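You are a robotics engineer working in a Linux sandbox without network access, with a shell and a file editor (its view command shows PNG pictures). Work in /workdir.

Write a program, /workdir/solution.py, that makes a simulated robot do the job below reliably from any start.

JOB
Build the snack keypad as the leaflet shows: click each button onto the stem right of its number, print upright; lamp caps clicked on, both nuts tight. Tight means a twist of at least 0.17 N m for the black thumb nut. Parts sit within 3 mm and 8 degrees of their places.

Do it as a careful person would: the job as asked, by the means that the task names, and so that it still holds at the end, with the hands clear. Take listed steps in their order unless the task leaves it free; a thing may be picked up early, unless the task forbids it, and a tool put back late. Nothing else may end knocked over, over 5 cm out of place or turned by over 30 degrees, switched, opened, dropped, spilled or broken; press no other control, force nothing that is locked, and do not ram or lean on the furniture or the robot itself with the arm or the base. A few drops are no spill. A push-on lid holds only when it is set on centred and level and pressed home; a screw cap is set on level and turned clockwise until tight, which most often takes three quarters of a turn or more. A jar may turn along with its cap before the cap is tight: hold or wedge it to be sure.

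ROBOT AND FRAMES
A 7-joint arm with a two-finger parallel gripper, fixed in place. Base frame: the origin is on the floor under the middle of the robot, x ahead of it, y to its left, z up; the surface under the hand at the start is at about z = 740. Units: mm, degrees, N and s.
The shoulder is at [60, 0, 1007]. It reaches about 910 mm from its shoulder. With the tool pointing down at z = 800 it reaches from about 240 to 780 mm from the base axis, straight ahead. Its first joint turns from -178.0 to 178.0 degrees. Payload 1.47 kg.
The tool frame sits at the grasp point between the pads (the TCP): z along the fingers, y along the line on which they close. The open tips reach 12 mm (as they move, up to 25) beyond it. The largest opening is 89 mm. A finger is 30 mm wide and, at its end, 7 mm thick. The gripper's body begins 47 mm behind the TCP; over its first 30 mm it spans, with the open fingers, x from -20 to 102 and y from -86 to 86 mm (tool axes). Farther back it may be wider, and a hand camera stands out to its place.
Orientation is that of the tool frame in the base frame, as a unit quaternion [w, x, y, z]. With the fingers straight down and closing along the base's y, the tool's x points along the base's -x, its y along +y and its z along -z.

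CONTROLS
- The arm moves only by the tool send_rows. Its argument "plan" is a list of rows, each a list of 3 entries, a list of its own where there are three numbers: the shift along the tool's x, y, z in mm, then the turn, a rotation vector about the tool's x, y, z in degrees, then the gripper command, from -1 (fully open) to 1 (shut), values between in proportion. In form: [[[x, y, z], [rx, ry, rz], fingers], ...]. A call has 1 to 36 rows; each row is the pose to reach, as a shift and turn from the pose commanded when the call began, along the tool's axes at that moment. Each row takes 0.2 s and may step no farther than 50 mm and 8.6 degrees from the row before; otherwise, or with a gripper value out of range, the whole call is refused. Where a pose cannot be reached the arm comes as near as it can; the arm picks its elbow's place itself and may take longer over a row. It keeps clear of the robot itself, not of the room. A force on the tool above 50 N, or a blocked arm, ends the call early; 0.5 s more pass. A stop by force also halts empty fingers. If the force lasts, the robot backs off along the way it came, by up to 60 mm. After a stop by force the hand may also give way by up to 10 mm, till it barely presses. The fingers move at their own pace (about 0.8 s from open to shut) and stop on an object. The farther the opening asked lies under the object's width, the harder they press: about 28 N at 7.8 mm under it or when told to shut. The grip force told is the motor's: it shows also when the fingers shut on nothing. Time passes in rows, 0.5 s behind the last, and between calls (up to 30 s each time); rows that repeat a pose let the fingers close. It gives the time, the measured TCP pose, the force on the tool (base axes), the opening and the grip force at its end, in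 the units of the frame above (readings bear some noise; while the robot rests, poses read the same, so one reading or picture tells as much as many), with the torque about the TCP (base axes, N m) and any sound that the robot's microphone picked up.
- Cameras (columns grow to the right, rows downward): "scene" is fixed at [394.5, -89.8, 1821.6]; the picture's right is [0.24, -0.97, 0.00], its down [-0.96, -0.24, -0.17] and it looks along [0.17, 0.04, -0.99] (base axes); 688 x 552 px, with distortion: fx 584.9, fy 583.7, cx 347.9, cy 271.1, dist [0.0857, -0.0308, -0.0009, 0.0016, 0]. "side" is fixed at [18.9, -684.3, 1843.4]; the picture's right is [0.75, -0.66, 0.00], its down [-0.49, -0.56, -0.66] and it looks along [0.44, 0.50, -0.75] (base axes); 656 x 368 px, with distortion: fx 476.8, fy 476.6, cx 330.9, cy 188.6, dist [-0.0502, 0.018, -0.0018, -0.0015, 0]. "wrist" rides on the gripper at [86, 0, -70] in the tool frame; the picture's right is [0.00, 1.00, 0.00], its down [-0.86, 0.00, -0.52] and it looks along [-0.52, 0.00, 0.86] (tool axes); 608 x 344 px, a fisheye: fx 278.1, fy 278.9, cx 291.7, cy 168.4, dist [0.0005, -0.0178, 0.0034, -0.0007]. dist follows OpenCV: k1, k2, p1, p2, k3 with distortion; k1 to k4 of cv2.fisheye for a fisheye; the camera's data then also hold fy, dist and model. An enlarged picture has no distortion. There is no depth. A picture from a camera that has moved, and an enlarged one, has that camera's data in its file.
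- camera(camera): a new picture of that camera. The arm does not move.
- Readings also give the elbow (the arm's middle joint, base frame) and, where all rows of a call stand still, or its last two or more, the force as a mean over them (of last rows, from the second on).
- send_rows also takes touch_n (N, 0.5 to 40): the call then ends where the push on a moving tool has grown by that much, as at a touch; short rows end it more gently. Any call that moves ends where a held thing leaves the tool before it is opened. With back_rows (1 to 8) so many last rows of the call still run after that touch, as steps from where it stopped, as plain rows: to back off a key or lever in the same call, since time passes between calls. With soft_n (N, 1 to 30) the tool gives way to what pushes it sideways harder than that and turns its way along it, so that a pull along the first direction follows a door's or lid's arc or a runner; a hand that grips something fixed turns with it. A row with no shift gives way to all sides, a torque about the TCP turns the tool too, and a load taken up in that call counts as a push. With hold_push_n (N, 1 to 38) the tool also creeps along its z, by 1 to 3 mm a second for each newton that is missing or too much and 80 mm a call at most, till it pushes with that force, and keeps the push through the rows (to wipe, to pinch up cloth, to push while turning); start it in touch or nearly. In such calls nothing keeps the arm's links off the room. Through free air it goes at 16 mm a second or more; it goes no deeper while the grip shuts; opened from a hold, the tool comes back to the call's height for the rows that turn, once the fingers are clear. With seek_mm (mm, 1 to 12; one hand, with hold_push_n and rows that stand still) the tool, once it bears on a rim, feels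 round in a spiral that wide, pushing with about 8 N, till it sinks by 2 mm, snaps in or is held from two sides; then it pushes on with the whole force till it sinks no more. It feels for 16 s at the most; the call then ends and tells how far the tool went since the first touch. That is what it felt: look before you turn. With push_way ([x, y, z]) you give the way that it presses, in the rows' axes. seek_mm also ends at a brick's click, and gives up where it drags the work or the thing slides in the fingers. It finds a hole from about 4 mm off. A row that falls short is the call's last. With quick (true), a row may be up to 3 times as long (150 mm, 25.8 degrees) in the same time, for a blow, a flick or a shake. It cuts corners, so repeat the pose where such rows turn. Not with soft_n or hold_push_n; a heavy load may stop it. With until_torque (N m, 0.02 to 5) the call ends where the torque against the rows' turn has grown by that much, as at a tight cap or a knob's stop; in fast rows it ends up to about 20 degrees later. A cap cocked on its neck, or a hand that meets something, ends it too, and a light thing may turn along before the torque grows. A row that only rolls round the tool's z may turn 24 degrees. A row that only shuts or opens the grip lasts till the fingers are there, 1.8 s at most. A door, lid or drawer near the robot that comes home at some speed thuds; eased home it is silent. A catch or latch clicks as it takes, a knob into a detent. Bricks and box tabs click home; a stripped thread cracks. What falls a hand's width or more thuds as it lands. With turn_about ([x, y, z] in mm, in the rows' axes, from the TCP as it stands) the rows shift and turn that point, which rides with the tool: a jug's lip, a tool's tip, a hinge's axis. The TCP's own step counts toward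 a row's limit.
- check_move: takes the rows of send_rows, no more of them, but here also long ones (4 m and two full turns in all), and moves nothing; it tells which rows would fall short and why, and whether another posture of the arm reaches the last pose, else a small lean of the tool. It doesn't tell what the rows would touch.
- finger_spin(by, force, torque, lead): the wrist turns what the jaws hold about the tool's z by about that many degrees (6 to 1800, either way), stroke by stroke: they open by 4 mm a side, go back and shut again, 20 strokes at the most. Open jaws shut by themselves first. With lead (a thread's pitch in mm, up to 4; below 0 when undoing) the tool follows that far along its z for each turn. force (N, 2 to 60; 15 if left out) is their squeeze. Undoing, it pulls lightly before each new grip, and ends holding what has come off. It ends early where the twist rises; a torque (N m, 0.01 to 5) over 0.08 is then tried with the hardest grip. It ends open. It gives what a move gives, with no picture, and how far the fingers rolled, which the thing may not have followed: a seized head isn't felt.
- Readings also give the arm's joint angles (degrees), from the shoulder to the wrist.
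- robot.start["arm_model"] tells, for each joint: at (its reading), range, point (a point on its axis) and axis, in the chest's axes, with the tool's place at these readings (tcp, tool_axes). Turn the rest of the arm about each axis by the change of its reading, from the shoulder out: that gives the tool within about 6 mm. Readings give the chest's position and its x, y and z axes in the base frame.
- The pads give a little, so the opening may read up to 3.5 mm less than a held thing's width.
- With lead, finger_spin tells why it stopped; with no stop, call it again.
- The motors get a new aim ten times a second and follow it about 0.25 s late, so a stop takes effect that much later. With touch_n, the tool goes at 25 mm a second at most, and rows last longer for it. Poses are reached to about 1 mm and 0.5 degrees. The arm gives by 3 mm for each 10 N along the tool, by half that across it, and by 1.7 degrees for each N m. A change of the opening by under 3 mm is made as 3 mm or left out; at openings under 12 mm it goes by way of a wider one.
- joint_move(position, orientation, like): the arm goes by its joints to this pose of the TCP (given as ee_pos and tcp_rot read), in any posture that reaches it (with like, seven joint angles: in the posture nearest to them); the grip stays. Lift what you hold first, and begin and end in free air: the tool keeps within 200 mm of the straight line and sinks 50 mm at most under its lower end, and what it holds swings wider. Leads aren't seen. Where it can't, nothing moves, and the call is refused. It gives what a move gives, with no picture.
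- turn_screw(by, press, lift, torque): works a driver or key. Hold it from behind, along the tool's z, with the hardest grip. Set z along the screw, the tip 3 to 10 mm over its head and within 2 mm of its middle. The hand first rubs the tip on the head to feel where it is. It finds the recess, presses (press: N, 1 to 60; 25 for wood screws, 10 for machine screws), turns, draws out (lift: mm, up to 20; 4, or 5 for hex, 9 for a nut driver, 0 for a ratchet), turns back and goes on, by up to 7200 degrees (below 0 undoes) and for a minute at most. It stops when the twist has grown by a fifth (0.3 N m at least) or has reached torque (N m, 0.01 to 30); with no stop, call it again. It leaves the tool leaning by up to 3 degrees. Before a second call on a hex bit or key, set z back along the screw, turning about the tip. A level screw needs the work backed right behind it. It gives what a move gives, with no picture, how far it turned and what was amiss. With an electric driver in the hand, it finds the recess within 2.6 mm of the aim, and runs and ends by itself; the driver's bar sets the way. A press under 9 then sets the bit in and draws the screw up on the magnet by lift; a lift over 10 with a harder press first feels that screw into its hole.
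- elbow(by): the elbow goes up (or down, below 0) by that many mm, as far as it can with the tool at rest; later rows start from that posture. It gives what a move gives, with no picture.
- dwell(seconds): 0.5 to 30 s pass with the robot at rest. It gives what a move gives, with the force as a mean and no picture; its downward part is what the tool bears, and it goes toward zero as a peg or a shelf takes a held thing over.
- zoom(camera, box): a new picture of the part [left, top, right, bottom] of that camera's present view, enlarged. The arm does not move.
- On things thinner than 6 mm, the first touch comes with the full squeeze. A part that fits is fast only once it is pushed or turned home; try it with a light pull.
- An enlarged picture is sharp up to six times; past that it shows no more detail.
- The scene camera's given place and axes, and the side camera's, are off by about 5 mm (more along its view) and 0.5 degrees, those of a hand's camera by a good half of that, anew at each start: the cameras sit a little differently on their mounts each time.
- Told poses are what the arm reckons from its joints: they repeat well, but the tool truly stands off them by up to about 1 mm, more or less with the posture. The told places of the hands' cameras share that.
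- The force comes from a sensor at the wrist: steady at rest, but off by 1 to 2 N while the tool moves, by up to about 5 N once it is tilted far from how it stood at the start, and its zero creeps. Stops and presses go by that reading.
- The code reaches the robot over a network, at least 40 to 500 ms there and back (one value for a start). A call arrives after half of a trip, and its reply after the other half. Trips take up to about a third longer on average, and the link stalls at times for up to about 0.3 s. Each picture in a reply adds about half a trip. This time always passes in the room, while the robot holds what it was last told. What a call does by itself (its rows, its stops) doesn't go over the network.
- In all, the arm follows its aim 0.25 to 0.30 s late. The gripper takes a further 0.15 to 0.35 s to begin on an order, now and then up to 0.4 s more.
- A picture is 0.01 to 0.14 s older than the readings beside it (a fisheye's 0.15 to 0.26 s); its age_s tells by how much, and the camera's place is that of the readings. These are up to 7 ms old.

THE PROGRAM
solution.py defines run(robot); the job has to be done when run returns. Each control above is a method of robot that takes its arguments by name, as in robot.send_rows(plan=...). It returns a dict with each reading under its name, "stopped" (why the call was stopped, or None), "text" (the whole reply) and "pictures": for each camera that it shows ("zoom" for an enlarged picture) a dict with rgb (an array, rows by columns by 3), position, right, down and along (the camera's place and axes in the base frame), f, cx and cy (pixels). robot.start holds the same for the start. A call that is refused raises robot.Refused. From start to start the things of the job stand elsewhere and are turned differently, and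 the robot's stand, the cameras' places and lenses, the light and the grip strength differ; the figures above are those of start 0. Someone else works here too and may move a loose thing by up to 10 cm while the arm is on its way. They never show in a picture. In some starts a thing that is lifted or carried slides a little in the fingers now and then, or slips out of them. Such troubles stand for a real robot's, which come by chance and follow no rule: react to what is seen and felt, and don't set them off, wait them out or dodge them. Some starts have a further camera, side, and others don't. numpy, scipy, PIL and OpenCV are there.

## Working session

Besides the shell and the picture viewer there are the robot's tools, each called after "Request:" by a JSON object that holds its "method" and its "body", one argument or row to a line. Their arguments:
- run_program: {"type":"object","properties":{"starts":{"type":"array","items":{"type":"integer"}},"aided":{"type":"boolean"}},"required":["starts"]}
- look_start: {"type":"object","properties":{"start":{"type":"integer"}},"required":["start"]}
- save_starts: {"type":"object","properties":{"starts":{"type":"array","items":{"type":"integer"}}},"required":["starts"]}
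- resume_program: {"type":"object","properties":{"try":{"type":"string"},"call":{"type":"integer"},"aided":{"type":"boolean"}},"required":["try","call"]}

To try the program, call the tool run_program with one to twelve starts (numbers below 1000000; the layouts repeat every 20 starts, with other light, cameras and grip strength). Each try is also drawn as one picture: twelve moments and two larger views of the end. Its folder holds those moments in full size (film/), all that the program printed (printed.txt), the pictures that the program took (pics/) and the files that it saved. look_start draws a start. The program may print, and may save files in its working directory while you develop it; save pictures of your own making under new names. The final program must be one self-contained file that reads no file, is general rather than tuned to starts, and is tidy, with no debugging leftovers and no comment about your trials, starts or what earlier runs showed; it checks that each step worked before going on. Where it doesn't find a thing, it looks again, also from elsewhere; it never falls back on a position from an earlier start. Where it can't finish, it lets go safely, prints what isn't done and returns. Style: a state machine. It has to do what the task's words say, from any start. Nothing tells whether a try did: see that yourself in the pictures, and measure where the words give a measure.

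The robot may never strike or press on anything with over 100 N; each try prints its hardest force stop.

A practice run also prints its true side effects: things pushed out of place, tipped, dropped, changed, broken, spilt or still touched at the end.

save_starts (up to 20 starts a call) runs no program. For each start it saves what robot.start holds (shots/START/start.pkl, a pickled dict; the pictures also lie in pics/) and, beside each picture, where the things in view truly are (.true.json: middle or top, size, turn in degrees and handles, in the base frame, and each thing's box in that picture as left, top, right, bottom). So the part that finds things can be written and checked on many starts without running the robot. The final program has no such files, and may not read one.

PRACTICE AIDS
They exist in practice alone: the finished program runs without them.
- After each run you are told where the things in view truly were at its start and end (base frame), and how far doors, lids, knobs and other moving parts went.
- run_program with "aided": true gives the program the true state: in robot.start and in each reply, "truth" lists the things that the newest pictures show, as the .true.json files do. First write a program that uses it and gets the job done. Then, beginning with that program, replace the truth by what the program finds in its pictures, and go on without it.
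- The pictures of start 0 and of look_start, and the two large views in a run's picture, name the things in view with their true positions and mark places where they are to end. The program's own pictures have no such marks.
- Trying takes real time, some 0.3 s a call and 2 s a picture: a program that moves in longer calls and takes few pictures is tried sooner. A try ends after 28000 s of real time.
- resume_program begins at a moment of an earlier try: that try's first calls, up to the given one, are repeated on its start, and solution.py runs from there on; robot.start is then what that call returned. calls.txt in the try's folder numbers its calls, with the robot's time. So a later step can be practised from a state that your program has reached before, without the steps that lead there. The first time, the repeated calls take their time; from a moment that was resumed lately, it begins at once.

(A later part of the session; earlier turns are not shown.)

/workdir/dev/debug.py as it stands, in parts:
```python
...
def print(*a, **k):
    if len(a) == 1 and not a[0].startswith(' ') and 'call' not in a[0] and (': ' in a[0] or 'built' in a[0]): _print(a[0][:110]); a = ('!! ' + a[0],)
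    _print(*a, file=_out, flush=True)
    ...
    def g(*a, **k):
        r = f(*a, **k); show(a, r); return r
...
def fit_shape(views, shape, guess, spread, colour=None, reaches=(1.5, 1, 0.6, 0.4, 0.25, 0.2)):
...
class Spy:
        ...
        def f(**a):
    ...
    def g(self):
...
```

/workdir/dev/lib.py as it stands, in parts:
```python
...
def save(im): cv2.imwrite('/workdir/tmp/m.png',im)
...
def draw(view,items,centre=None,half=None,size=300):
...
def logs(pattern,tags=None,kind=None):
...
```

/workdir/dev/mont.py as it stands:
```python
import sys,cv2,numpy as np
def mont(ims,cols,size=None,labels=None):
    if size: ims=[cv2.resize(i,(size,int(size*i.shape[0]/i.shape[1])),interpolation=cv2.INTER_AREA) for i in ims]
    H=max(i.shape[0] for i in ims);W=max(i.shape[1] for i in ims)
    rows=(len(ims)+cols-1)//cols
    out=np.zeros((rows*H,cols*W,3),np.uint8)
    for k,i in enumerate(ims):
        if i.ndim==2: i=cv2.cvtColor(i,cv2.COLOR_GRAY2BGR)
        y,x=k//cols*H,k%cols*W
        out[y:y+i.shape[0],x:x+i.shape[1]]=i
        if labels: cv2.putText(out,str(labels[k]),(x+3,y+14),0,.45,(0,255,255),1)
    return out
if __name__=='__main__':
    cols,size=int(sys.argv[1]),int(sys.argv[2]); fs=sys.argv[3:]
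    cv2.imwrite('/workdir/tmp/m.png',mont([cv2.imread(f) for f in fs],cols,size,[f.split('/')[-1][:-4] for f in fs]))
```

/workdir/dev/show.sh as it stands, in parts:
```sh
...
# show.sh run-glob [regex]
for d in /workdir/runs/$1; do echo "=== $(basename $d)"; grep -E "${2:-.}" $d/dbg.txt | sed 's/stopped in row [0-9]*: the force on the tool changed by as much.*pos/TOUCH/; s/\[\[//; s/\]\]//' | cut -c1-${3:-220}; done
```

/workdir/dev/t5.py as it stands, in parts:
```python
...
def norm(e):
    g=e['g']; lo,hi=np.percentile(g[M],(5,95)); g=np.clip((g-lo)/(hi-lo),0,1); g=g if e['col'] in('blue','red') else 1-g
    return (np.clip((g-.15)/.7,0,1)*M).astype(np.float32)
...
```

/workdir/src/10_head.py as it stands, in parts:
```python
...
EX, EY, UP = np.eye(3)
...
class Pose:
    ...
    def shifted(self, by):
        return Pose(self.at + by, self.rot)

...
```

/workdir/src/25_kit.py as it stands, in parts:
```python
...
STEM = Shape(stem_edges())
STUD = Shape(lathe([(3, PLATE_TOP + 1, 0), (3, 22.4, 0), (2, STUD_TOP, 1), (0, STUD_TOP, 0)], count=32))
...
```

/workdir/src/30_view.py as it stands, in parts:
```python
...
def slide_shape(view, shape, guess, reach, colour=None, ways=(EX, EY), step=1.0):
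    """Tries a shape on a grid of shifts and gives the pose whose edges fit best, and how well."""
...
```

```bash
cd /workdir
sed 's/stopped in row [0-9]*: the force on the tool changed by as much.*pos/TOUCH/' runs/022_start141/dbg.txt | grep -v "send_rows {'touch_n': 4}\|send_rows {} \|^examine\|^plan\|note_mat\|   held\|step_done" | awk '/^pick \[\[.C/{p=1} p' | cut -c1-230 | head -150
```

```text
pick [['C']] call 110 t=167
   seen [ 0.11 -0.08 -0.  ] m 0.95
!! C: the fingers closed to 0.0 mm instead of 22 mm
recover [['C']] call 117 t=180
   locate red button C [652.4 229.5 757.5] lean0.0 yaw-49 ax-32 [1.08 0.99]
   move red fits [651.9 229.4 783.6] lean170.0 yaw11 ax11 -> [765.4 -28.  810.3] lean170.0 yaw60 ax60 cpu 0.5
pick [['C']] call 129 t=194
   seen [-0.09 -0.06 -0.  ] m 0.93
align [['C']] call 137 t=209
   hold OK [-0.15  0.15 -0.  ] tip 0.6 m 0.81 dyaw 1.4
   fit align STEM [-0.04 -0.13 -0.  ] [ 0.  0. -0.] score 0.63 None
   release [765.9 -27.6 810.4] lean170.0 yaw58 ax58 offset [ 0.81 -0.47  0.22]
click [['C']] call 141 t=214
     145 send_rows {'touch_n': 2} [765.2, -27.1, 814.4] F [-0.3, -0.4, -0.4] T [0.04, 0.0, 0.01] w 21.6 TOUCH  
     146 send_rows {'hold_push_n': 4, 'soft_n': 1} [764.5, -27.3, 811.1] F [1.8, -1.9, 0.2] T [-0.02, -0.1, 0.01] w 21.6   
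     147 send_rows {'hold_push_n': 14, 'soft_n': 1.75} [764.9, -27.6, 809.9] F [-2.1, -0.9, 13.0] T [-0.03, -0.12, 0.01] w 21.6  snap 
     148 send_rows {'hold_push_n': 2, 'soft_n': 1} [764.9, -27.5, 809.9] F [-0.2, -0.9, 3.0] T [0.02, -0.2, -0.02] w 21.6   
   locate blue button 1 [ 729.5 -194.8  757.5] lean0.0 yaw-25 ax-35 [0.97 0.94]
   move blue fits [ 729.5 -194.8  781.3] lean180.0 yaw-19 ax145 -> [731.   86.6 808. ] lean180.0 yaw6 ax43 cpu 0.4
pick [['1']] call 158 t=242
   seen [-0.31 -0.18 -0.  ] m 0.93
align [['1']] call 166 t=258
   hold OK [ 0.02  0.13 -0.  ] tip 0.6 m 0.79 dyaw -0.4
   fit align STEM [ 0.46  0.16 -0.  ] [-0.  0. -0.] score 0.18 None
!! 1: its post is not seen
recover [['1']] call 170 t=262
align [['1']] call 171 t=265
   hold OK [-0.04 -0.03 -0.  ] tip 0.7 m 0.79 dyaw 0.5
   fit align STEM [ 0.29  0.13 -0.  ] [-0.  0. -0.] score 0.19 None
!! 1: its post is not seen
recover [['1']] call 174 t=267
refind_board [['1']] call 175 t=270
   fit refind_board mat [0.34 0.38 0.  ] [-0.   -0.    0.04] score 0.87 None
align [['1']] call 184 t=279
   hold OK [ 0.21 -0.06 -0.  ] tip 0.7 m 0.77 dyaw -0.9
   fit align STEM [-0.53 -0.49  0.  ] [ 0. -0.  0.] score 0.65 None
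   release [726.8  74.8 807.6] lean179.7 yaw2 ax128 offset [ 0.9  -0.55  0.4 ]
click [['1']] call 187 t=283
     191 send_rows {'touch_n': 2} [726.4, 75.2, 812.4] F [-0.8, 0.4, -0.6] T [-0.08, -0.05, -0.01] w 21.6 TOUCH  
     192 send_rows {'hold_push_n': 4, 'soft_n': 1} [726.3, 75.2, 812.4] F [-1.4, 0.2, 4.1] T [-0.05, 0.01, 0.0] w 21.6   
     193 send_rows {'hold_push_n': 4, 'soft_n': 2} [725.7, 75.1, 808.4] F [0.2, 0.2, 3.7] T [-0.04, -0.08, -0.01] w 21.6   
     194 send_rows {'hold_push_n': 14, 'soft_n': 1.75} [725.6, 75.4, 807.2] F [-2.1, -0.1, 13.2] T [0.0, -0.01, 0.0] w 21.6  snap 
     195 send_rows {'hold_push_n': 2, 'soft_n': 1} [725.5, 75.3, 807.2] F [0.4, 0.1, 3.6] T [-0.02, -0.04, 0.0] w 21.6   
press_on_top [['1']] call 197 t=304
     200 send_rows {'touch_n': 3} [726.9, 76.3, 818.0] F [-0.3, 0.2, 0.0] T [-0.05, 0.0, 0.0] w 0.0 TOUCH  
     201 send_rows {'hold_push_n': 20, 'soft_n': 2.5} [726.8, 76.4, 817.9] F [-2.1, -0.5, 19.3] T [-0.05, 0.13, 0.01] w 0.0   
     202 send_rows {'hold_push_n': 32, 'soft_n': 4.0} [726.9, 76.3, 817.8] F [-2.3, -0.4, 31.0] T [-0.02, 0.15, 0.0] w 0.0   
take_off [['1']] call 204 t=318
     207 send_rows {'touch_n': 6.0} [724.2, 75.7, 807.5] F [-4.1, 1.1, -0.4] T [0.01, 0.04, 0.01] w 21.6 TOUCH  
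     208 send_rows {'touch_n': 12.0} [724.3, 75.7, 807.5] F [-8.6, 0.9, 1.5] T [0.03, 0.08, 0.03] w 21.6   
verify [['1']] call 210 t=327
   fit verify button [-0.51  0.   -0.64] [-0.03 -0.21  0.  ] score 0.38 agree 0.78
   REPORT [-0.44 -0.54  2.86] 1 yaw 0.5
find_plate [['plate']] call 211 t=327
   plate find_plate [755.8 314.8 766.5] lean0.2 yaw-0 ax-90 m 0.88 [ 25.73 297.89 -16.  ]
lift_plate [['plate']] call 217 t=333
   plate lift_plate [755.4 314.8 766. ] lean0.5 yaw-0 ax-156 m 0.86 [ 25.39 297.89 -16.53]
lay_plate [['plate']] call 227 t=351
     228 joint_move {} [748.1, 9.4, 858.1] F [-0.4, -0.8, -1.6] T [0.07, -0.13, 0.06] w 52.0   
   plate lay_plate [703.6  21.  827.4] lean0.5 yaw-5 ax9 m 0.79 [ 0.91  0.52 44.84]
     236 send_rows {'touch_n': 2} [746.4, 9.1, 830.0] F [-0.6, -0.8, -0.6] T [0.13, -0.04, 0.09] w 52.0 TOUCH  
     237 send_rows {'hold_push_n': 4, 'soft_n': 1} [746.2, 8.8, 816.5] F [-0.8, -1.0, -1.5] T [0.04, -0.11, 0.11] w 52.0   
     238 send_rows {'hold_push_n': 4, 'soft_n': 2} [746.0, 8.5, 814.9] F [0.0, -0.6, 2.9] T [-0.06, -0.18, 0.03] w 52.0   
find_plate [['plate']] call 240 t=372
   plate find_plate [701.1  20.6 783.9] lean0.3 yaw-5 ax-153 m 0.83 [-1.54 -0.13  1.31]
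   locate black nut None [ 810.3 -135.9  756.6] lean0.0 yaw-0 ax18 [0.86 0.85]
   move black restage [ 814.6 -137.1  780.2] lean166.0 yaw-15 ax-15 -> [530.2 -28.2 772.2] lean166.0 yaw-3 ax-3 cpu 1.3
pick [['left nut']] call 260 t=397
   seen [-0.37  0.11 -0.  ] m 0.61
set_down [['left nut']] call 268 t=413
     275 send_rows {'touch_n': 1.5} [529.4, -28.2, 771.6] F [-0.6, 0.0, 0.2] T [-0.03, -0.07, 0.0] w 23.6 TOUCH  
   locate black nut None [526.4 -28.3 748.6] lean0.0 yaw0 ax-136 [0.87 0.83]
   move black fits [526.4 -28.3 769.3] lean180.0 yaw-6 ax44 -> [704.  121.8 811.8] lean180.0 yaw13 ax32 cpu 0.4
pick [['left nut']] call 284 t=434
   seen [-0.37  0.   -0.  ] m 0.76
align [['left nut']] call 292 t=447
   hold OK [-0.16  0.1   0.  ] tip 0.2 m 0.72 dyaw -0.1
   fit align STUD [-0.23  0.13  0.  ] [-0. -0.  0.] score 0.39 None
   release [704.2 122.  812.5] lean179.6 yaw12 ax-18 offset [ 1.05 -0.35  0.23]
screw [['left nut']] call 296 t=451
     300 send_rows {'touch_n': 2} [704.1, 122.1, 825.3] F [-0.2, 0.5, -0.3] T [-0.09, -0.04, 0.0] w 23.6 TOUCH  
     301 send_rows {'hold_push_n': 4, 'soft_n': 1} [704.9, 122.3, 825.0] F [-0.7, 0.3, 4.6] T [-0.07, 0.0, 0.0] w 23.6   
     302 send_rows {'hold_push_n': 4, 'soft_n': 2} [704.5, 122.3, 825.0] F [-0.1, 0.5, 3.4] T [-0.08, -0.02, -0.01] w 23.6   
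     303 send_rows {'hold_push_n': 4, 'soft_n': 2} [702.1, 121.8, 824.2] F [-2.2, 0.1, 2.9] T [-0.09, 0.04, 0.0] w 23.6   
!! left nut: it did not go down to its seat
recover [['left nut']] call 303 t=468
align [['left nut']] call 304 t=470
   hold OK [ 0.16  0.02 -0.  ] tip 0.2 m 0.73 dyaw -0.0
   fit align STUD [ 0.13  0.06 -0.  ] [-0.  0. -0.] score 0.41 None
   release [704.4 121.9 812.5] lean179.6 yaw12 ax-18 offset [ 0.95 -0.45  0.13]
screw [['left nut']] call 307 t=472
     311 send_rows {'touch_n': 2} [703.2, 122.8, 825.2] F [-0.7, 0.2, -0.1] T [-0.06, -0.08, 0.0] w 23.6 TOUCH  
     312 send_rows {'hold_push_n': 4, 'soft_n': 1} [704.0, 122.8, 825.1] F [-1.2, 0.2, 4.6] T [-0.07, -0.07, -0.01] w 23.6   
     313 send_rows {'hold_push_n': 4, 'soft_n': 2} [704.1, 122.3, 825.1] F [-1.4, 0.2, 4.3] T [-0.05, -0.04, -0.01] w 23.6   
     314 send_rows {'hold_push_n': 4, 'soft_n': 2} [703.8, 122.3, 825.2] F [0.7, 0.1, 3.1] T [-0.09, -0.11, -0.01] w 23.6   
!! left nut: it did not go down to its seat
recover [['left nut']] call 314 t=489
refind_board [['left nut']] call 315 t=492
   fit refind_board mat [0.49 0.22 0.  ] [-0.   -0.    0.26] score 0.86 None
align [['left nut']] call 324 t=501
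   hold OK [ 0.1  -0.04 -0.  ] tip 0.3 m 0.73 dyaw -0.0
   fit align STUD [-0.3  -0.19  0.  ] [ 0. -0. -0.] score 0.57 None
   release [701.7 121.4 812.5] lean179.6 yaw13 ax-18 offset [ 0.77 -0.48  0.11]
screw [['left nut']] call 327 t=504
     331 send_rows {'touch_n': 2} [700.7, 122.1, 822.8] F [-0.8, 0.3, -0.6] T [-0.08, -0.08, 0.0] w 23.6 TOUCH  
     332 send_rows {'hold_push_n': 4, 'soft_n': 1} [700.0, 121.9, 819.2] F [-2.4, 0.1, 4.5] T [0.09, -0.1, -0.01] w 23.6   
     333 finger_spin {'by': 720, 'force': 20, 'torque': 0.25, 'lead': 1.0} [701.2, 121.8, 818.0] F [-0.3, 0.8, -1.0] T [-0.14, -0.04, 0.01] w 35.6   720.0
     334 finger_spin {'by': 720, 'force': 20, 'torque': 0.25, 'lead': 1.0} [701.5, 121.9, 816.8] F [0.1, 0.8, -0.7] T [-0.14, 0.01, 0.0] w 35.6   720.0
     335 finger_spin {'by': 720, 'force': 20, 'torque': 0.25, 'lead': 1.0} [700.7, 122.0, 814.3] F [-0.5, 0.8, -0.8] T [-0.14, -0.07, 0.02] w 35.6   720.0
     336 finger_spin {'by': 720, 'force': 20, 'torque': 0.25, 'lead': 1.0} [700.8, 122.0, 814.9] F [-0.3, 1.1, -0.7] T [-0.18, -0.05, 0.0] w 35.6 the twist at the wrist rose to the torque asked for  1.0
verify [['left nut']] call 337 t=677
   fit verify nut [-0.14 -0.18  0.16] [ 0.24 -0.22  0.  ] score 0.61 agree 0.80
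take_off [['left nut']] call 338 t=677
     341 finger_spin {'by': -1080, 'force': 20, 'torque': 0.5, 'lead': -1.0} [700.8, 121.9, 815.1] F [-0.1, 1.1, -0.6] T [-0.2, -0.01, 0.01] w 36.0   -890.0
     342 finger_spin {'by': -1080, 'force': 20, 'torque': 0.5, 'lead': -1.0} [701.0, 121.7, 817.8] F [0.4, 1.4, -0.6] T [-0.24, 0.06, 0.01] w 35.6   -900.0
     343 finger_spin {'by': -1080, 'force': 20, 'torque': 0.5, 'lead': -1.0} [700.4, 121.6, 824.4] F [0.3, 1.0, -0.6] T [-0.17, 0.05, 0.01] w 23.6 it has come off its thread and is still held  -540.0
     344 send_rows {'touch_n': 6.0} [700.6, 121.8, 869.7] F [0.5, 1.0, -0.8] T [-0.18, 0.07, 0.01] w 23.6   
set_down [['left nut']] call 344 t=869
     350 send_rows {'touch_n': 1.5} [525.1, -27.8, 770.4] F [0.4, 1.2, -0.5] T [-0.22, 0.09, 0.01] w 23.6 TOUCH  
   locate black nut None [525.4 -27.9 748.6] lean0.0 yaw0 ax174 [0.87 0.88]
   move black fits [525.4 -27.9 769.3] lean180.0 yaw-6 ax-6 -> [701.9 121.5 811.8] lean180.0 yaw13 ax56 cpu 0.4
pick [['left nut']] call 359 t=890
   seen [-0.31  0.21 -0.  ] m 0.77
align [['left nut']] call 367 t=904
   hold OK [-0.94 -0.08 -0.  ] tip 0.3 m 0.74 dyaw -0.1
   fit align STUD [-0.19 -0.19  0.  ] [-0. -0. -0.] score 0.54 None
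   release [703.1 121.4 812.2] lean179.7 yaw13 ax61 offset [ 0.72 -0.55  0.11]
screw [['left nut']] call 371 t=908
     375 send_rows {'touch_n': 2} [702.1, 121.5, 822.8] F [0.1, 1.3, -0.4] T [-0.21, 0.07, 0.02] w 23.6 TOUCH  
     376 send_rows {'hold_push_n': 4, 'soft_n': 1} [700.7, 121.6, 818.6] F [-0.5, 1.6, 4.3] T [-0.14, 0.11, 0.01] w 23.6   
     377 finger_spin {'by': 720, 'force': 20, 'torque': 0.25, 'lead': 1.0} [701.6, 122.1, 817.1] F [0.7, 1.3, -1.0] T [-0.22, 0.1, 0.02] w 35.6   720.0
     378 finger_spin {'by': 720, 'force': 20, 'torque': 0.25, 'lead': 1.0} [700.6, 121.7, 815.4] F [0.6, 0.9, -0.8] T [-0.17, 0.09, 0.02] w 35.6   720.0
     379 finger_spin {'by': 720, 'force': 20, 'torque': 0.25, 'lead': 1.0} [700.8, 122.0, 812.7] F [0.3, 1.0, -0.6] T [-0.19, 0.05, 0.03] w 35.6   720.0
     380 finger_spin {'by': 720, 'force': 20, 'torque': 0.25, 'lead': 1.0} [700.7, 122.0, 812.6] F [0.6, 1.2, -0.6] T [-0.21, 0.07, 0.03] w 35.6 the twist at the wrist rose to the torque asked for  1.0
verify [['left nut']] call 381 t=1081
   fit verify nut [-0.17 -0.09 -0.26] [ 0.21 -0.29  0.  ] score 0.60 agree 0.80
   locate black nut None [545.5 356.5 748.6] lean0.0 yaw0 ax-168 [0.88 0.81]
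   move black fits [545.5 356.5 769.3] lean180.0 yaw36 ax12 -> [685.  -79.8 811.8] lean180.0 yaw-5 ax56 cpu 0.3
pick [['right nut']] call 394 t=1096
   seen [ 0.06 -0.08 -0.  ] m 0.76
align [['right nut']] call 402 t=1111
   hold OK [-0.44  0.15 -0.  ] tip 0.2 m 0.72 dyaw 0.0
   fit align STUD [ 0.09 -0.14 -0.  ] [-0.  0.  0.] score 0.68 None
   release [685.5 -79.9 811.4] lean179.5 yaw-5 ax-68 offset [ 0.99 -0.41  0.21]
screw [['right nut']] call 406 t=1116
     410 send_rows {'touch_n': 2} [684.9, -79.4, 822.3] F [0.1, 1.3, -0.1] T [-0.22, 0.05, 0.03] w 23.6 TOUCH  
     411 send_rows {'hold_push_n': 4, 'soft_n': 1} [684.6, -79.4, 818.3] F [-0.2, 1.5, 3.5] T [-0.11, 0.0, 0.05] w 23.6   
     412 finger_spin {'by': 720, 'force': 20, 'torque': 0.25, 'lead': 1.0} [684.9, -79.6, 816.1] F [0.8, 1.1, -0.5] T [-0.19, 0.11, 0.02] w 35.6   720.0
     413 finger_spin {'by': 720, 'force': 20, 'torque': 0.25, 'lead': 1.0} [684.9, -78.9, 813.3] F [1.1, 1.5, -0.3] T [-0.25, 0.16, 0.03] w 35.6   720.0
     414 finger_spin {'by': 720, 'force': 20, 'torque': 0.25, 'lead': 1.0} [685.1, -79.6, 810.8] F [0.8, 1.0, -0.3] T [-0.18, 0.13, 0.04] w 35.6   720.0
```

```bash
cd /workdir && for s in 141 148; do echo == $s; sed 's/stopped in row [0-9]*: the force on the tool changed by as much.*pos/TOUCH/' runs/022_start$s/dbg.txt | grep -v "send_rows {'touch_n': 4}\|send_rows {} " | awk '/^screw \[\[.right/{p=1} p' | grep -v "^SPIN" | cut -c1-240 | tail -22; done; grep -m2 "^SPIN" runs/022_start141/dbg.txt | cut -c1-700; grep -c finger_spin runs/022_start148/dbg.txt; grep "^!!\|fit align\|fit refind\|  plate \|^take_off\|^screw" runs/022_start148/dbg.txt | cut -c1-140 | head -50
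```

```text
== 141
screw [['right nut']] call 406 t=1116
     410 send_rows {'touch_n': 2} [684.9, -79.4, 822.3] F [0.1, 1.3, -0.1] T [-0.22, 0.05, 0.03] w 23.6 TOUCH  
     411 send_rows {'hold_push_n': 4, 'soft_n': 1} [684.6, -79.4, 818.3] F [-0.2, 1.5, 3.5] T [-0.11, 0.0, 0.05] w 23.6   
     412 finger_spin {'by': 720, 'force': 20, 'torque': 0.25, 'lead': 1.0} [684.9, -79.6, 816.1] F [0.8, 1.1, -0.5] T [-0.19, 0.11, 0.02] w 35.6   720.0
     413 finger_spin {'by': 720, 'force': 20, 'torque': 0.25, 'lead': 1.0} [684.9, -78.9, 813.3] F [1.1, 1.5, -0.3] T [-0.25, 0.16, 0.03] w 35.6   720.0
     414 finger_spin {'by': 720, 'force': 20, 'torque': 0.25, 'lead': 1.0} [685.1, -79.6, 810.8] F [0.8, 1.0, -0.3] T [-0.18, 0.13, 0.04] w 35.6   720.0
     415 finger_spin {'by': 720, 'force': 20, 'torque': 0.25, 'lead': 1.0} [684.8, -78.9, 810.7] F [0.9, 0.9, -1.0] T [-0.17, 0.12, 0.04] w 35.6 the twist at the wrist rose to the torque asked for  1.0
verify [['right nut']] call 416 t=1287
   fit verify nut [-0.04 -0.13  0.47] [-0.19 -0.07  0.  ] score 0.54 agree 0.79
     420 send_rows {'until_torque': 0.1} [683.9, -79.6, 811.3] F [1.4, -0.4, -0.6] T [-0.29, 0.02, 0.06] w 23.9 stopped in row 3: the torque grew by the amount asked; the commanded pose is now the measu  
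TORQUE 0.1 turned -0.11 [-0.29, 0.02, 0.06] stopped in row 3: the torque grew by the amount asked; the commanded pose is now the measured one
     422 send_rows {'until_torque': 0.17} [683.9, -79.6, 811.3] F [0.8, 0.9, -0.4] T [-0.33, 0.02, 0.13] w 23.9 stopped in row 4: the torque grew by the amount asked; the commanded pose is now the measu  
TORQUE 0.17 turned -0.23 [-0.33, 0.02, 0.13] stopped in row 4: the torque grew by the amount asked; the commanded pose is now the measured one
     424 send_rows {'until_torque': 0.22} [683.7, -79.6, 811.2] F [1.0, 1.4, -0.6] T [-0.34, 0.14, 0.2] w 23.6   
TORQUE 0.22 turned -6.78 [-0.34, 0.14, 0.2] None
     426 finger_spin {'by': 90, 'force': 20, 'torque': 0.25, 'lead': 1.0} [683.8, -79.5, 811.2] F [0.9, 0.8, -0.6] T [-0.14, 0.12, 0.04] w 35.6 the twist at the wrist rose to the torque asked for  1.0
     427 finger_spin {'by': 90, 'force': 20, 'torque': 0.35, 'lead': 1.0} [684.1, -79.6, 811.2] F [1.0, 0.7, -0.6] T [-0.15, 0.14, 0.04] w 35.6 the twist at the wrist rose to the torque asked for  1.0
     428 finger_spin {'by': 90, 'force': 20, 'torque': 0.5, 'lead': 1.0} [685.5, -76.6, 811.4] F [0.9, 1.1, -0.6] T [-0.18, 0.11, 0.04] w 35.6   90.0
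     429 finger_spin {'by': 90, 'force': 20, 'torque': 0.8, 'lead': 1.0} [684.5, -79.3, 811.7] F [1.0, 1.2, -0.9] T [-0.2, 0.13, 0.04] w 36.0   90.0
step_done [['right nut']] call 430 t=1359
finish [[]] call 430 t=1359
!! The keypad is built.
== 148
screw [['right nut']] call 757 t=4312
     761 send_rows {'touch_n': 2} [583.9, -30.5, 818.7] F [0.7, 1.9, 1.7] T [-0.27, 0.13, 0.02] w 23.9 TOUCH  
     762 finger_spin {'by': 720, 'force': 20, 'torque': 0.25, 'lead': 1.0} [583.9, -30.4, 816.7] F [0.6, 1.2, 1.5] T [-0.2, 0.07, 0.02] w 35.9   720.0
     763 finger_spin {'by': 720, 'force': 20, 'torque': 0.25, 'lead': 1.0} [584.3, -30.4, 815.1] F [0.7, 1.5, 1.6] T [-0.22, 0.07, 0.01] w 35.9   720.0
     764 finger_spin {'by': 720, 'force': 20, 'torque': 0.25, 'lead': 1.0} [584.0, -30.6, 813.6] F [0.4, 1.2, 1.9] T [-0.18, 0.02, 0.02] w 35.9   720.0
     765 finger_spin {'by': 720, 'force': 20, 'torque': 0.25, 'lead': 1.0} [584.7, -30.8, 813.4] F [0.4, 1.1, 1.8] T [-0.16, 0.02, 0.02] w 36.9 the twist at the wrist rose to the torque asked for  10.0
verify [['right nut']] call 766 t=4491
   fit verify nut [-0.11 -0.04  0.25] [ 0.07 -0.19 -0.  ] score 0.60 agree 0.81
     770 send_rows {'until_torque': 0.1} [584.5, -30.8, 812.1] F [0.8, -0.3, 1.9] T [-0.26, 0.15, 0.03] w 23.6 stopped in row 4: the torque grew by the amount asked; the commanded pose is now the measu  
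TORQUE 0.1 turned -0.11 [-0.26, 0.15, 0.03] stopped in row 4: the torque grew by the amount asked; the commanded pose is now the measured one
     772 send_rows {'until_torque': 0.17} [584.5, -30.8, 812.1] F [0.2, 1.2, 1.9] T [-0.19, -0.07, 0.06] w 23.6 stopped in row 4: the torque grew by the amount asked; the commanded pose is now the measu  
TORQUE 0.17 turned -0.23 [-0.19, -0.07, 0.06] stopped in row 4: the torque grew by the amount asked; the commanded pose is now the measured one
     774 send_rows {'until_torque': 0.22} [584.5, -30.8, 812.1] F [-0.3, 1.4, 2.9] T [-0.14, 0.14, 0.08] w 23.6 stopped in row 5: the torque grew by the amount asked; the commanded pose is now the measu  
TORQUE 0.22 turned -0.69 [-0.14, 0.14, 0.08] stopped in row 5: the torque grew by the amount asked; the commanded pose is now the measured one
     776 finger_spin {'by': 90, 'force': 20, 'torque': 0.25, 'lead': 1.0} [585.0, -30.9, 812.0] F [0.5, 1.3, 1.9] T [-0.19, 0.05, 0.02] w 35.5 the twist at the wrist rose to the torque asked for  1.0
     777 finger_spin {'by': 90, 'force': 20, 'torque': 0.35, 'lead': 1.0} [584.7, -28.9, 812.0] F [0.5, 0.9, 1.5] T [-0.13, 0.04, 0.02] w 35.5   90.0
     778 finger_spin {'by': 90, 'force': 20, 'torque': 0.5, 'lead': 1.0} [589.0, -30.9, 812.3] F [0.7, 1.3, 1.7] T [-0.19, 0.08, 0.02] w 35.5   90.0
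     779 finger_spin {'by': 90, 'force': 20, 'torque': 0.8, 'lead': 1.0} [585.4, -28.8, 813.2] F [0.6, 0.8, 1.5] T [-0.12, 0.05, 0.02] w 55.7   90.0
step_done [['right nut']] call 780 t=4575
finish [[]] call 780 t=4575
!! The keypad is built.
SPIN 0.25 time: 1319.2 | ee_pos: [683.8, -79.5, 811.2] | tcp_rot: [0.002, 0.993, -0.117, 0.003] | contact_force: [0.9, 0.8, -0.6] | mean force: [1.04, 0.86, -0.66] | wrist_torque: [-0.14, 0.12, 0.04] | grip_width: 35.6 | grip_force: 0.0 | joint angles: [-5.5, 40.2, -2.1, 86.0, 1.4, 53.5, 5.4] | elbow: [288.0, -23.9, 1196.9] | chest position: [-0.1, -0.2, 1006.9] | chest axes: [[1.0, 0.0, 0.0], [0.0, 1.0, 0.0], [0.0, 0.0, 1.0]] | fingers rolled: 1.0 | strokes: 2 | stopped: the twist at the wrist rose to the torque asked for
SPIN 0.35 time: 1332.1 | ee_pos: [684.1, -79.6, 811.2] | tcp_rot: [0.001, 0.981, -0.192, 0.003] | contact_force: [1.0, 0.7, -0.6] | mean force: [0.94, 0.96, -0.76] | wrist_torque: [-0.15, 0.14, 0.04] | grip_width: 35.6 | grip_force: 0.1 | joint angles: [-4.3, 40.3, -3.8, 85.9, 2.9, 53.5, 13.2] | elbow: [289.0, -21.0, 1197.0] | chest position: [-0.1, -0.2, 1006.9] | chest axes: [[1.0, 0.0, 0.0], [0.0, 1.0, 0.0], [0.0, 0.0, 1.0]] | fingers rolled: 1.0 | strokes: 2 | stopped: the twist at the wrist rose to the torque asked for
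68
   fit align STEM [-0.09 -0.11 -0.  ] [ 0. -0. -0.] score 0.82 None
   fit align STEM [-0.15 -0.17  0.  ] [ 0. -0. -0.] score 0.70 None
   fit align STEM [ 0.66 -0.61 -0.  ] [-0.  0.  0.] score 0.13 None
!! 1: its post is not seen
   fit align STEM [ 0.07 -0.61 -0.  ] [-0.  0.  0.] score 0.10 None
!! 1: its post is not seen
   fit refind_board mat [-0.05  0.07  0.  ] [-0.   -0.    0.08] score 0.88 None
   fit align STEM [-0.02 -0.14 -0.  ] [-0. -0. -0.] score 0.71 None
take_off [['1']] call 229 t=416
   plate find_plate [656.4 364.4 767.6] lean0.1 yaw0 ax-10 m 0.87 [ 25.28 299.62 -15.21]
   plate lift_plate [655.7 364.  766.5] lean0.3 yaw0 ax-173 m 0.85 [ 24.64 299.17 -16.32]
   plate lay_plate [603.   68.7 828.2] lean0.6 yaw-5 ax13 m 0.81 [ 0.08  0.14 45.33]
   plate find_plate [601.8  68.  784.1] lean0.2 yaw-5 ax179 m 0.86 [-1.06 -0.63  1.29]
   fit align STUD [-0.4   0.85  0.  ] [-0. -0. -0.] score 0.36 None
screw [['left nut']] call 294 t=535
take_off [['left nut']] call 307 t=720
   fit align STUD [-0.41  0.75  0.  ] [-0. -0. -0.] score 0.38 None
screw [['left nut']] call 343 t=968
take_off [['left nut']] call 355 t=1163
   fit align STUD [-0.55  0.55  0.  ] [-0. -0. -0.] score 0.40 None
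screw [['left nut']] call 391 t=1412
take_off [['left nut']] call 403 t=1592
   fit align STUD [-0.6   0.75  0.  ] [-0. -0. -0.] score 0.37 None
screw [['left nut']] call 439 t=1844
take_off [['left nut']] call 451 t=2024
   fit align STUD [-0.57  0.8   0.  ] [-0. -0. -0.] score 0.39 None
screw [['left nut']] call 487 t=2274
take_off [['left nut']] call 499 t=2452
   fit align STUD [ 0.17  0.25 -0.  ] [-0.  0.  0.] score 0.32 None
screw [['left nut']] call 535 t=2707
take_off [['left nut']] call 548 t=2891
   fit align STUD [ 0.27  0.32 -0.  ] [-0.  0. -0.] score 0.37 None
screw [['left nut']] call 584 t=3147
take_off [['left nut']] call 597 t=3332
   fit align STUD [ 0.11  0.34 -0.  ] [-0.  0. -0.] score 0.28 None
!! left nut: its post is not seen
   fit align STUD [ 0.09  0.29 -0.  ] [-0.  0. -0.] score 0.31 None
screw [['left nut']] call 637 t=3592
take_off [['left nut']] call 650 t=3781
   fit align STUD [ 0.21  0.25 -0.  ] [-0.  0. -0.] score 0.32 None
screw [['left nut']] call 686 t=4031
!! left nut: it did not go down to its seat
   fit refind_board mat [-0.09  0.08  0.  ] [-0.   -0.    0.15] score 0.87 None
   fit align STUD [-0.1  -0.08  0.  ] [-0. -0.  0.] score 0.51 None
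screw [['left nut']] call 706 t=4070
   fit align STUD [-0.06 -0.08  0.  ] [-0. -0.  0.] score 0.76 None
screw [['right nut']] call 757 t=4312
!! The keypad is built.
```

```bash
cd /workdir/dev && cat > t27.py <<'E'
from lib import *
L=[e for e in logs('02[02]*',['align'])]
S=[e for e in L if e['kind']=='STUD']
def meas(v,shape,g):
    s,_=slide_shape(v,shape,g,4,step=0.5)
    return fit_shape([v],shape,s,(0.7,0.7,.01,.01,.01,.01),reaches=(0.5,0.3,0.2))
ims=[]
for e in S:
    v=e['views'][0]; r=[meas(v,STUD,e['guess'].shifted(np.array([*d,0]))) for d in ((0,0),(1.5,1.5),(-1.5,1.5),(-1.5,-1.5))]
    print(e['run'][-8:],e['step'],(e['pose'].at-e['guess'].at)[:2],*['%s %.2f'%((p.at-e['guess'].at)[:2],m) for p,m in r])
    ims.append(draw(v,[(STUD,r[0][0])],r[0][0].at+UP*17,16,200))
save(mont(ims,7))
d=[]
for e in L:
    if e['kind']=='STEM':
        p,m=meas(e['views'][0],STEM,e['guess']); d.append((np.linalg.norm(p.at-e['pose'].at),m))
d=np.array(d); print(np.sort(d[:,0])[-8:],np.sort(d[:,1])[:8],len(d))
E
python3 t27.py
```

```text
start145 left nut [ 1.3  -0.15] [ 1.44 -0.14] 0.77 [ 5.17 -0.27] 0.43 [ 1.44 -0.14] 0.77 [ 1.44 -0.14] 0.77
start145 right nut [-0.43 -0.33] [ 3.17 -1.24] 0.47 [ 3.17 -1.24] 0.47 [ 2.86 -1.17] 0.43 [ 2.86 -1.17] 0.43
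start148 left nut [0.09 0.05] [4.48 2.44] 0.30 [5.25 1.32] 0.37 [1.52 0.52] 0.41 [1.52 0.52] 0.41
start148 right nut [0.31 0.56] [4.07 0.52] 0.47 [4.07 0.52] 0.47 [0.36 0.58] 0.71 [0.36 0.58] 0.71
start152 left nut [-0.01 -0.44] [ 3.77 -0.79] 0.48 [ 5.05 -0.44] 0.36 [-0.01 -0.47] 0.72 [-0.01 -0.47] 0.72
start152 right nut [ 0.17 -0.34] [ 3.57 -2.28] 0.52 [ 3.57 -2.28] 0.52 [ 3.   -2.05] 0.40 [ 3.   -2.05] 0.40
start141 left nut [-0.23  0.13] [2.66 0.13] 0.40 [2.66 0.13] 0.40 [2.66 0.13] 0.40 [2.66 0.13] 0.40
start141 left nut [0.13 0.06] [ 2.58 -0.27] 0.45 [ 2.58 -0.27] 0.45 [ 2.58 -0.27] 0.45 [ 2.58 -0.27] 0.45
start141 left nut [-0.3  -0.19] [4.24 0.15] 0.38 [4.76 0.2 ] 0.44 [0.99 0.06] 0.41 [0.99 0.06] 0.41
start141 left nut [-0.19 -0.19] [4.2  0.17] 0.35 [5.03 0.2 ] 0.41 [1.39 0.08] 0.42 [1.39 0.08] 0.42
start141 right nut [ 0.09 -0.14] [ 3.7 -1.4] 0.47 [ 3.7 -1.4] 0.47 [ 1.36 -0.3 ] 0.47 [ 1.36 -0.3 ] 0.47
start148 left nut [-0.4   0.85] [2.56 0.97] 0.43 [2.56 0.97] 0.43 [2.56 0.97] 0.43 [2.56 0.97] 0.43
start148 left nut [-0.41  0.75] [3.12 1.  ] 0.45 [3.12 1.  ] 0.45 [2.79 1.07] 0.40 [2.79 1.07] 0.40
start148 left nut [-0.55  0.55] [3.   0.96] 0.39 [3.   0.96] 0.39 [2.68 0.6 ] 0.44 [2.68 0.6 ] 0.44
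start148 left nut [-0.6   0.75] [2.61 0.93] 0.44 [2.61 0.93] 0.44 [2.61 0.93] 0.44 [2.61 0.93] 0.44
start148 left nut [-0.57  0.8 ] [2.73 1.03] 0.44 [2.73 1.03] 0.44 [2.73 1.03] 0.44 [2.73 1.03] 0.44
start148 left nut [0.17 0.25] [2.47 1.43] 0.42 [2.47 1.43] 0.42 [2.47 1.43] 0.42 [2.47 1.43] 0.42
start148 left nut [0.27 0.32] [2.1  1.09] 0.47 [5.79 1.25] 0.38 [2.1  1.09] 0.47 [2.1  1.09] 0.47
start148 left nut [0.11 0.34] [2.25 1.03] 0.44 [2.25 1.03] 0.44 [2.25 1.03] 0.44 [2.25 1.03] 0.44
start148 left nut [0.09 0.29] [2.49 1.36] 0.45 [2.49 1.36] 0.45 [2.49 1.36] 0.45 [2.49 1.36] 0.45
start148 left nut [0.21 0.25] [2.08 1.55] 0.39 [2.08 1.55] 0.39 [2.08 1.55] 0.39 [2.08 1.55] 0.39
start148 left nut [-0.1  -0.08] [4.24 0.57] 0.34 [5.13 1.21] 0.41 [2.58 0.89] 0.39 [2.58 0.89] 0.39
start148 right nut [-0.06 -0.08] [ 3.6  -1.32] 0.49 [ 3.6  -1.32] 0.49 [-0.06 -0.08] 0.75 [-0.06 -0.08] 0.75
[0.1  0.1  0.19 0.82 1.72 2.55 3.85 3.88] [0.19 0.19 0.2  0.21 0.59 0.6  0.61 0.62] 75
```

View /workdir/tmp/m.png

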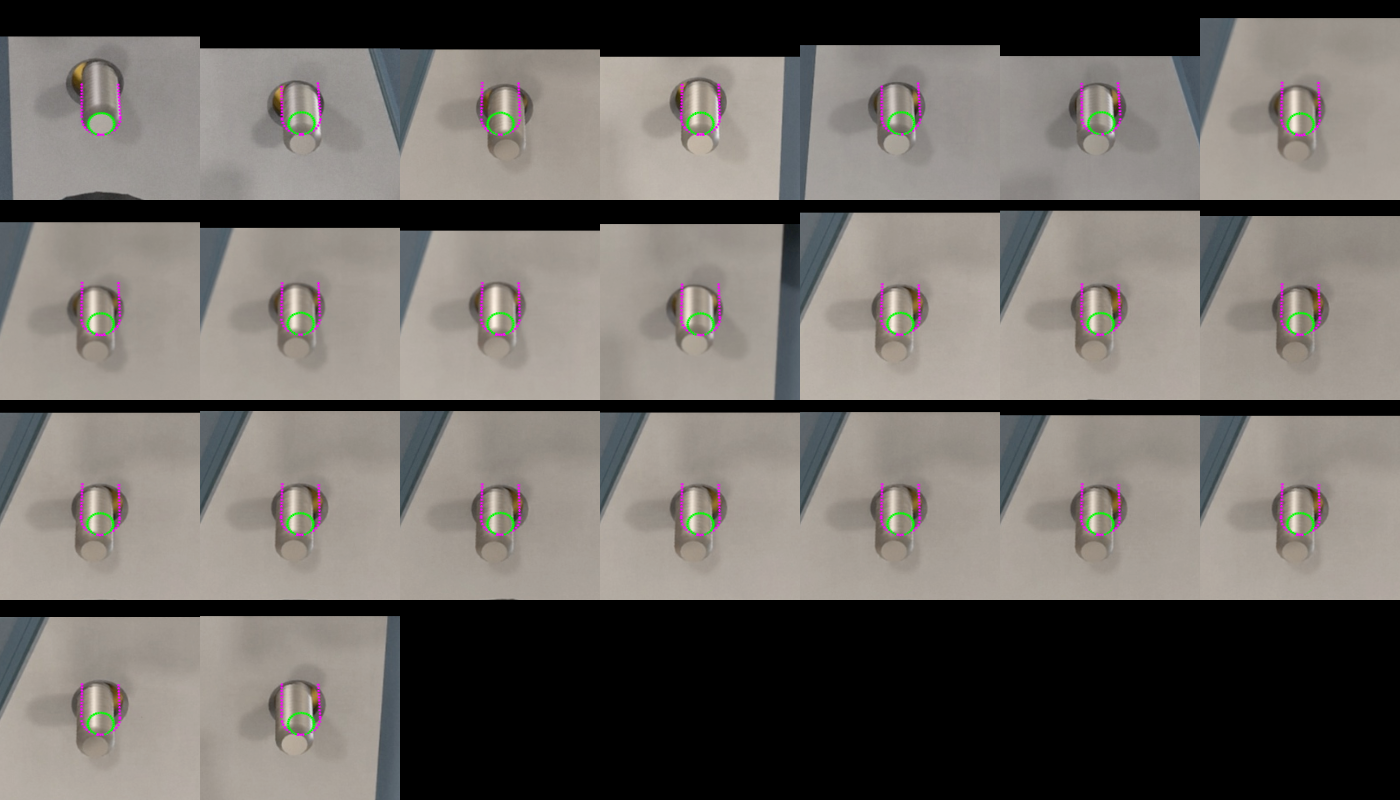

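```bash
cd /workdir/dev && cat > t27.py <<'E'
from lib import *
L=[e for e in logs('02[02]*',['align'])]
S=[e for e in L if e['kind']=='STUD']
def meas(v,shape,g):
    return max((fit_shape([v],shape,g.shifted([x,y,0]),(1,1,.01,.01,.01,.01),reaches=(0.6,0.3,0.2)) for x,y in itertools.product((-3,-1.5,0,1.5,3),repeat=2)),key=lambda f:f[1])
ims=[]
for e in S:
    t=time.time();v=e['views'][0]; r=[meas(v,STUD,e['guess'].shifted(np.array([*d,0]))) for d in ((0,0),(1.5,1.5),(6,7))]
    print(e['run'][-8:],e['step'],(e['pose'].at-e['guess'].at)[:2],*['%s %.2f'%((p.at-e['guess'].at)[:2],m) for p,m in r],'%.1fs'%((time.time()-t)/3))
    ims.append(draw(v,[(STUD,r[0][0])],r[0][0].at+UP*17,16,150))
save(mont(ims,8))
d=[]
for e in L:
    if e['kind']=='STEM':
        p,m=meas(e['views'][0],STEM,e['guess']); d.append((np.linalg.norm(p.at-e['pose'].at),m))
d=np.array(d); print(np.sort(d[:,0])[-8:],np.sort(d[:,1])[:8],len(d))
E
python3 t27.py
```

```text
start145 left nut [ 1.3  -0.15] [ 1.43 -0.14] 0.77 [ 1.43 -0.14] 0.77 [5.9  4.32] 0.29 0.1s
start145 right nut [-0.43 -0.33] [-0.45 -0.34] 0.70 [-0.45 -0.34] 0.70 [3.06 3.99] 0.21 0.1s
start148 left nut [0.09 0.05] [0.1  0.06] 0.56 [0.1  0.06] 0.56 [7.77 5.16] 0.36 0.1s
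start148 right nut [0.31 0.56] [0.32 0.57] 0.71 [0.32 0.57] 0.71 [7.77 3.8 ] 0.27 0.1s
start152 left nut [-0.01 -0.44] [-0.01 -0.45] 0.72 [-0.01 -0.45] 0.72 [4.35 4.17] 0.25 0.1s
start152 right nut [ 0.17 -0.34] [ 0.19 -0.35] 0.74 [ 0.19 -0.35] 0.74 [2.88 4.05] 0.22 0.1s
start141 left nut [-0.23  0.13] [-2.49 -0.3 ] 0.57 [-2.33 -0.28] 0.55 [4.97 3.87] 0.30 0.1s
start141 left nut [0.13 0.06] [-2.65 -0.51] 0.55 [-2.29 -0.45] 0.44 [4.67 3.71] 0.31 0.1s
start141 left nut [-0.3  -0.19] [-0.32 -0.19] 0.56 [-0.32 -0.19] 0.56 [6.17 3.88] 0.31 0.1s
start141 left nut [-0.19 -0.19] [-0.21 -0.2 ] 0.53 [-0.21 -0.2 ] 0.53 [6.31 3.85] 0.29 0.1s
start141 right nut [ 0.09 -0.14] [ 0.1  -0.14] 0.67 [ 0.1  -0.14] 0.67 [3.01 4.36] 0.26 0.1s
start148 left nut [-0.4   0.85] [-2.76  0.19] 0.58 [-2.58  0.23] 0.53 [6.16 4.02] 0.26 0.1s
start148 left nut [-0.41  0.75] [-2.02  0.35] 0.57 [-2.02  0.35] 0.57 [4.83 5.37] 0.27 0.1s
start148 left nut [-0.55  0.55] [-2.28  0.08] 0.56 [-2.28  0.08] 0.56 [6.13 4.1 ] 0.30 0.1s
start148 left nut [-0.6   0.75] [-2.62  0.25] 0.59 [-2.49  0.27] 0.58 [7.07 3.61] 0.28 0.1s
start148 left nut [-0.57  0.8 ] [-2.3   0.38] 0.58 [-2.3   0.38] 0.58 [7.33 3.57] 0.28 0.1s
start148 left nut [0.17 0.25] [-2.88  0.63] 0.59 [0.4  1.74] 0.44 [7.11 3.52] 0.32 0.1s
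start148 left nut [0.27 0.32] [-3.17  0.5 ] 0.60 [0.09 1.57] 0.44 [6.99 3.55] 0.28 0.1s
start148 left nut [0.11 0.34] [-2.93  0.4 ] 0.60 [-2.61  0.46] 0.45 [7.13 3.39] 0.29 0.1s
start148 left nut [0.09 0.29] [-2.83  0.63] 0.59 [-2.59  0.64] 0.45 [7.16 3.51] 0.34 0.1s
start148 left nut [0.21 0.25] [-3.18  0.64] 0.57 [0.13 1.73] 0.44 [6.92 3.56] 0.29 0.1s
start148 left nut [-0.1  -0.08] [-0.12 -0.09] 0.50 [-0.12 -0.09] 0.50 [7.7  4.15] 0.27 0.1s
start148 right nut [-0.06 -0.08] [-0.07 -0.08] 0.75 [-0.07 -0.08] 0.75 [4.27 4.35] 0.26 0.1s
[0.1  0.1  0.12 0.14 0.26 0.83 1.72 2.56] [0.18 0.19 0.2  0.21 0.61 0.61 0.62 0.64] 75
```

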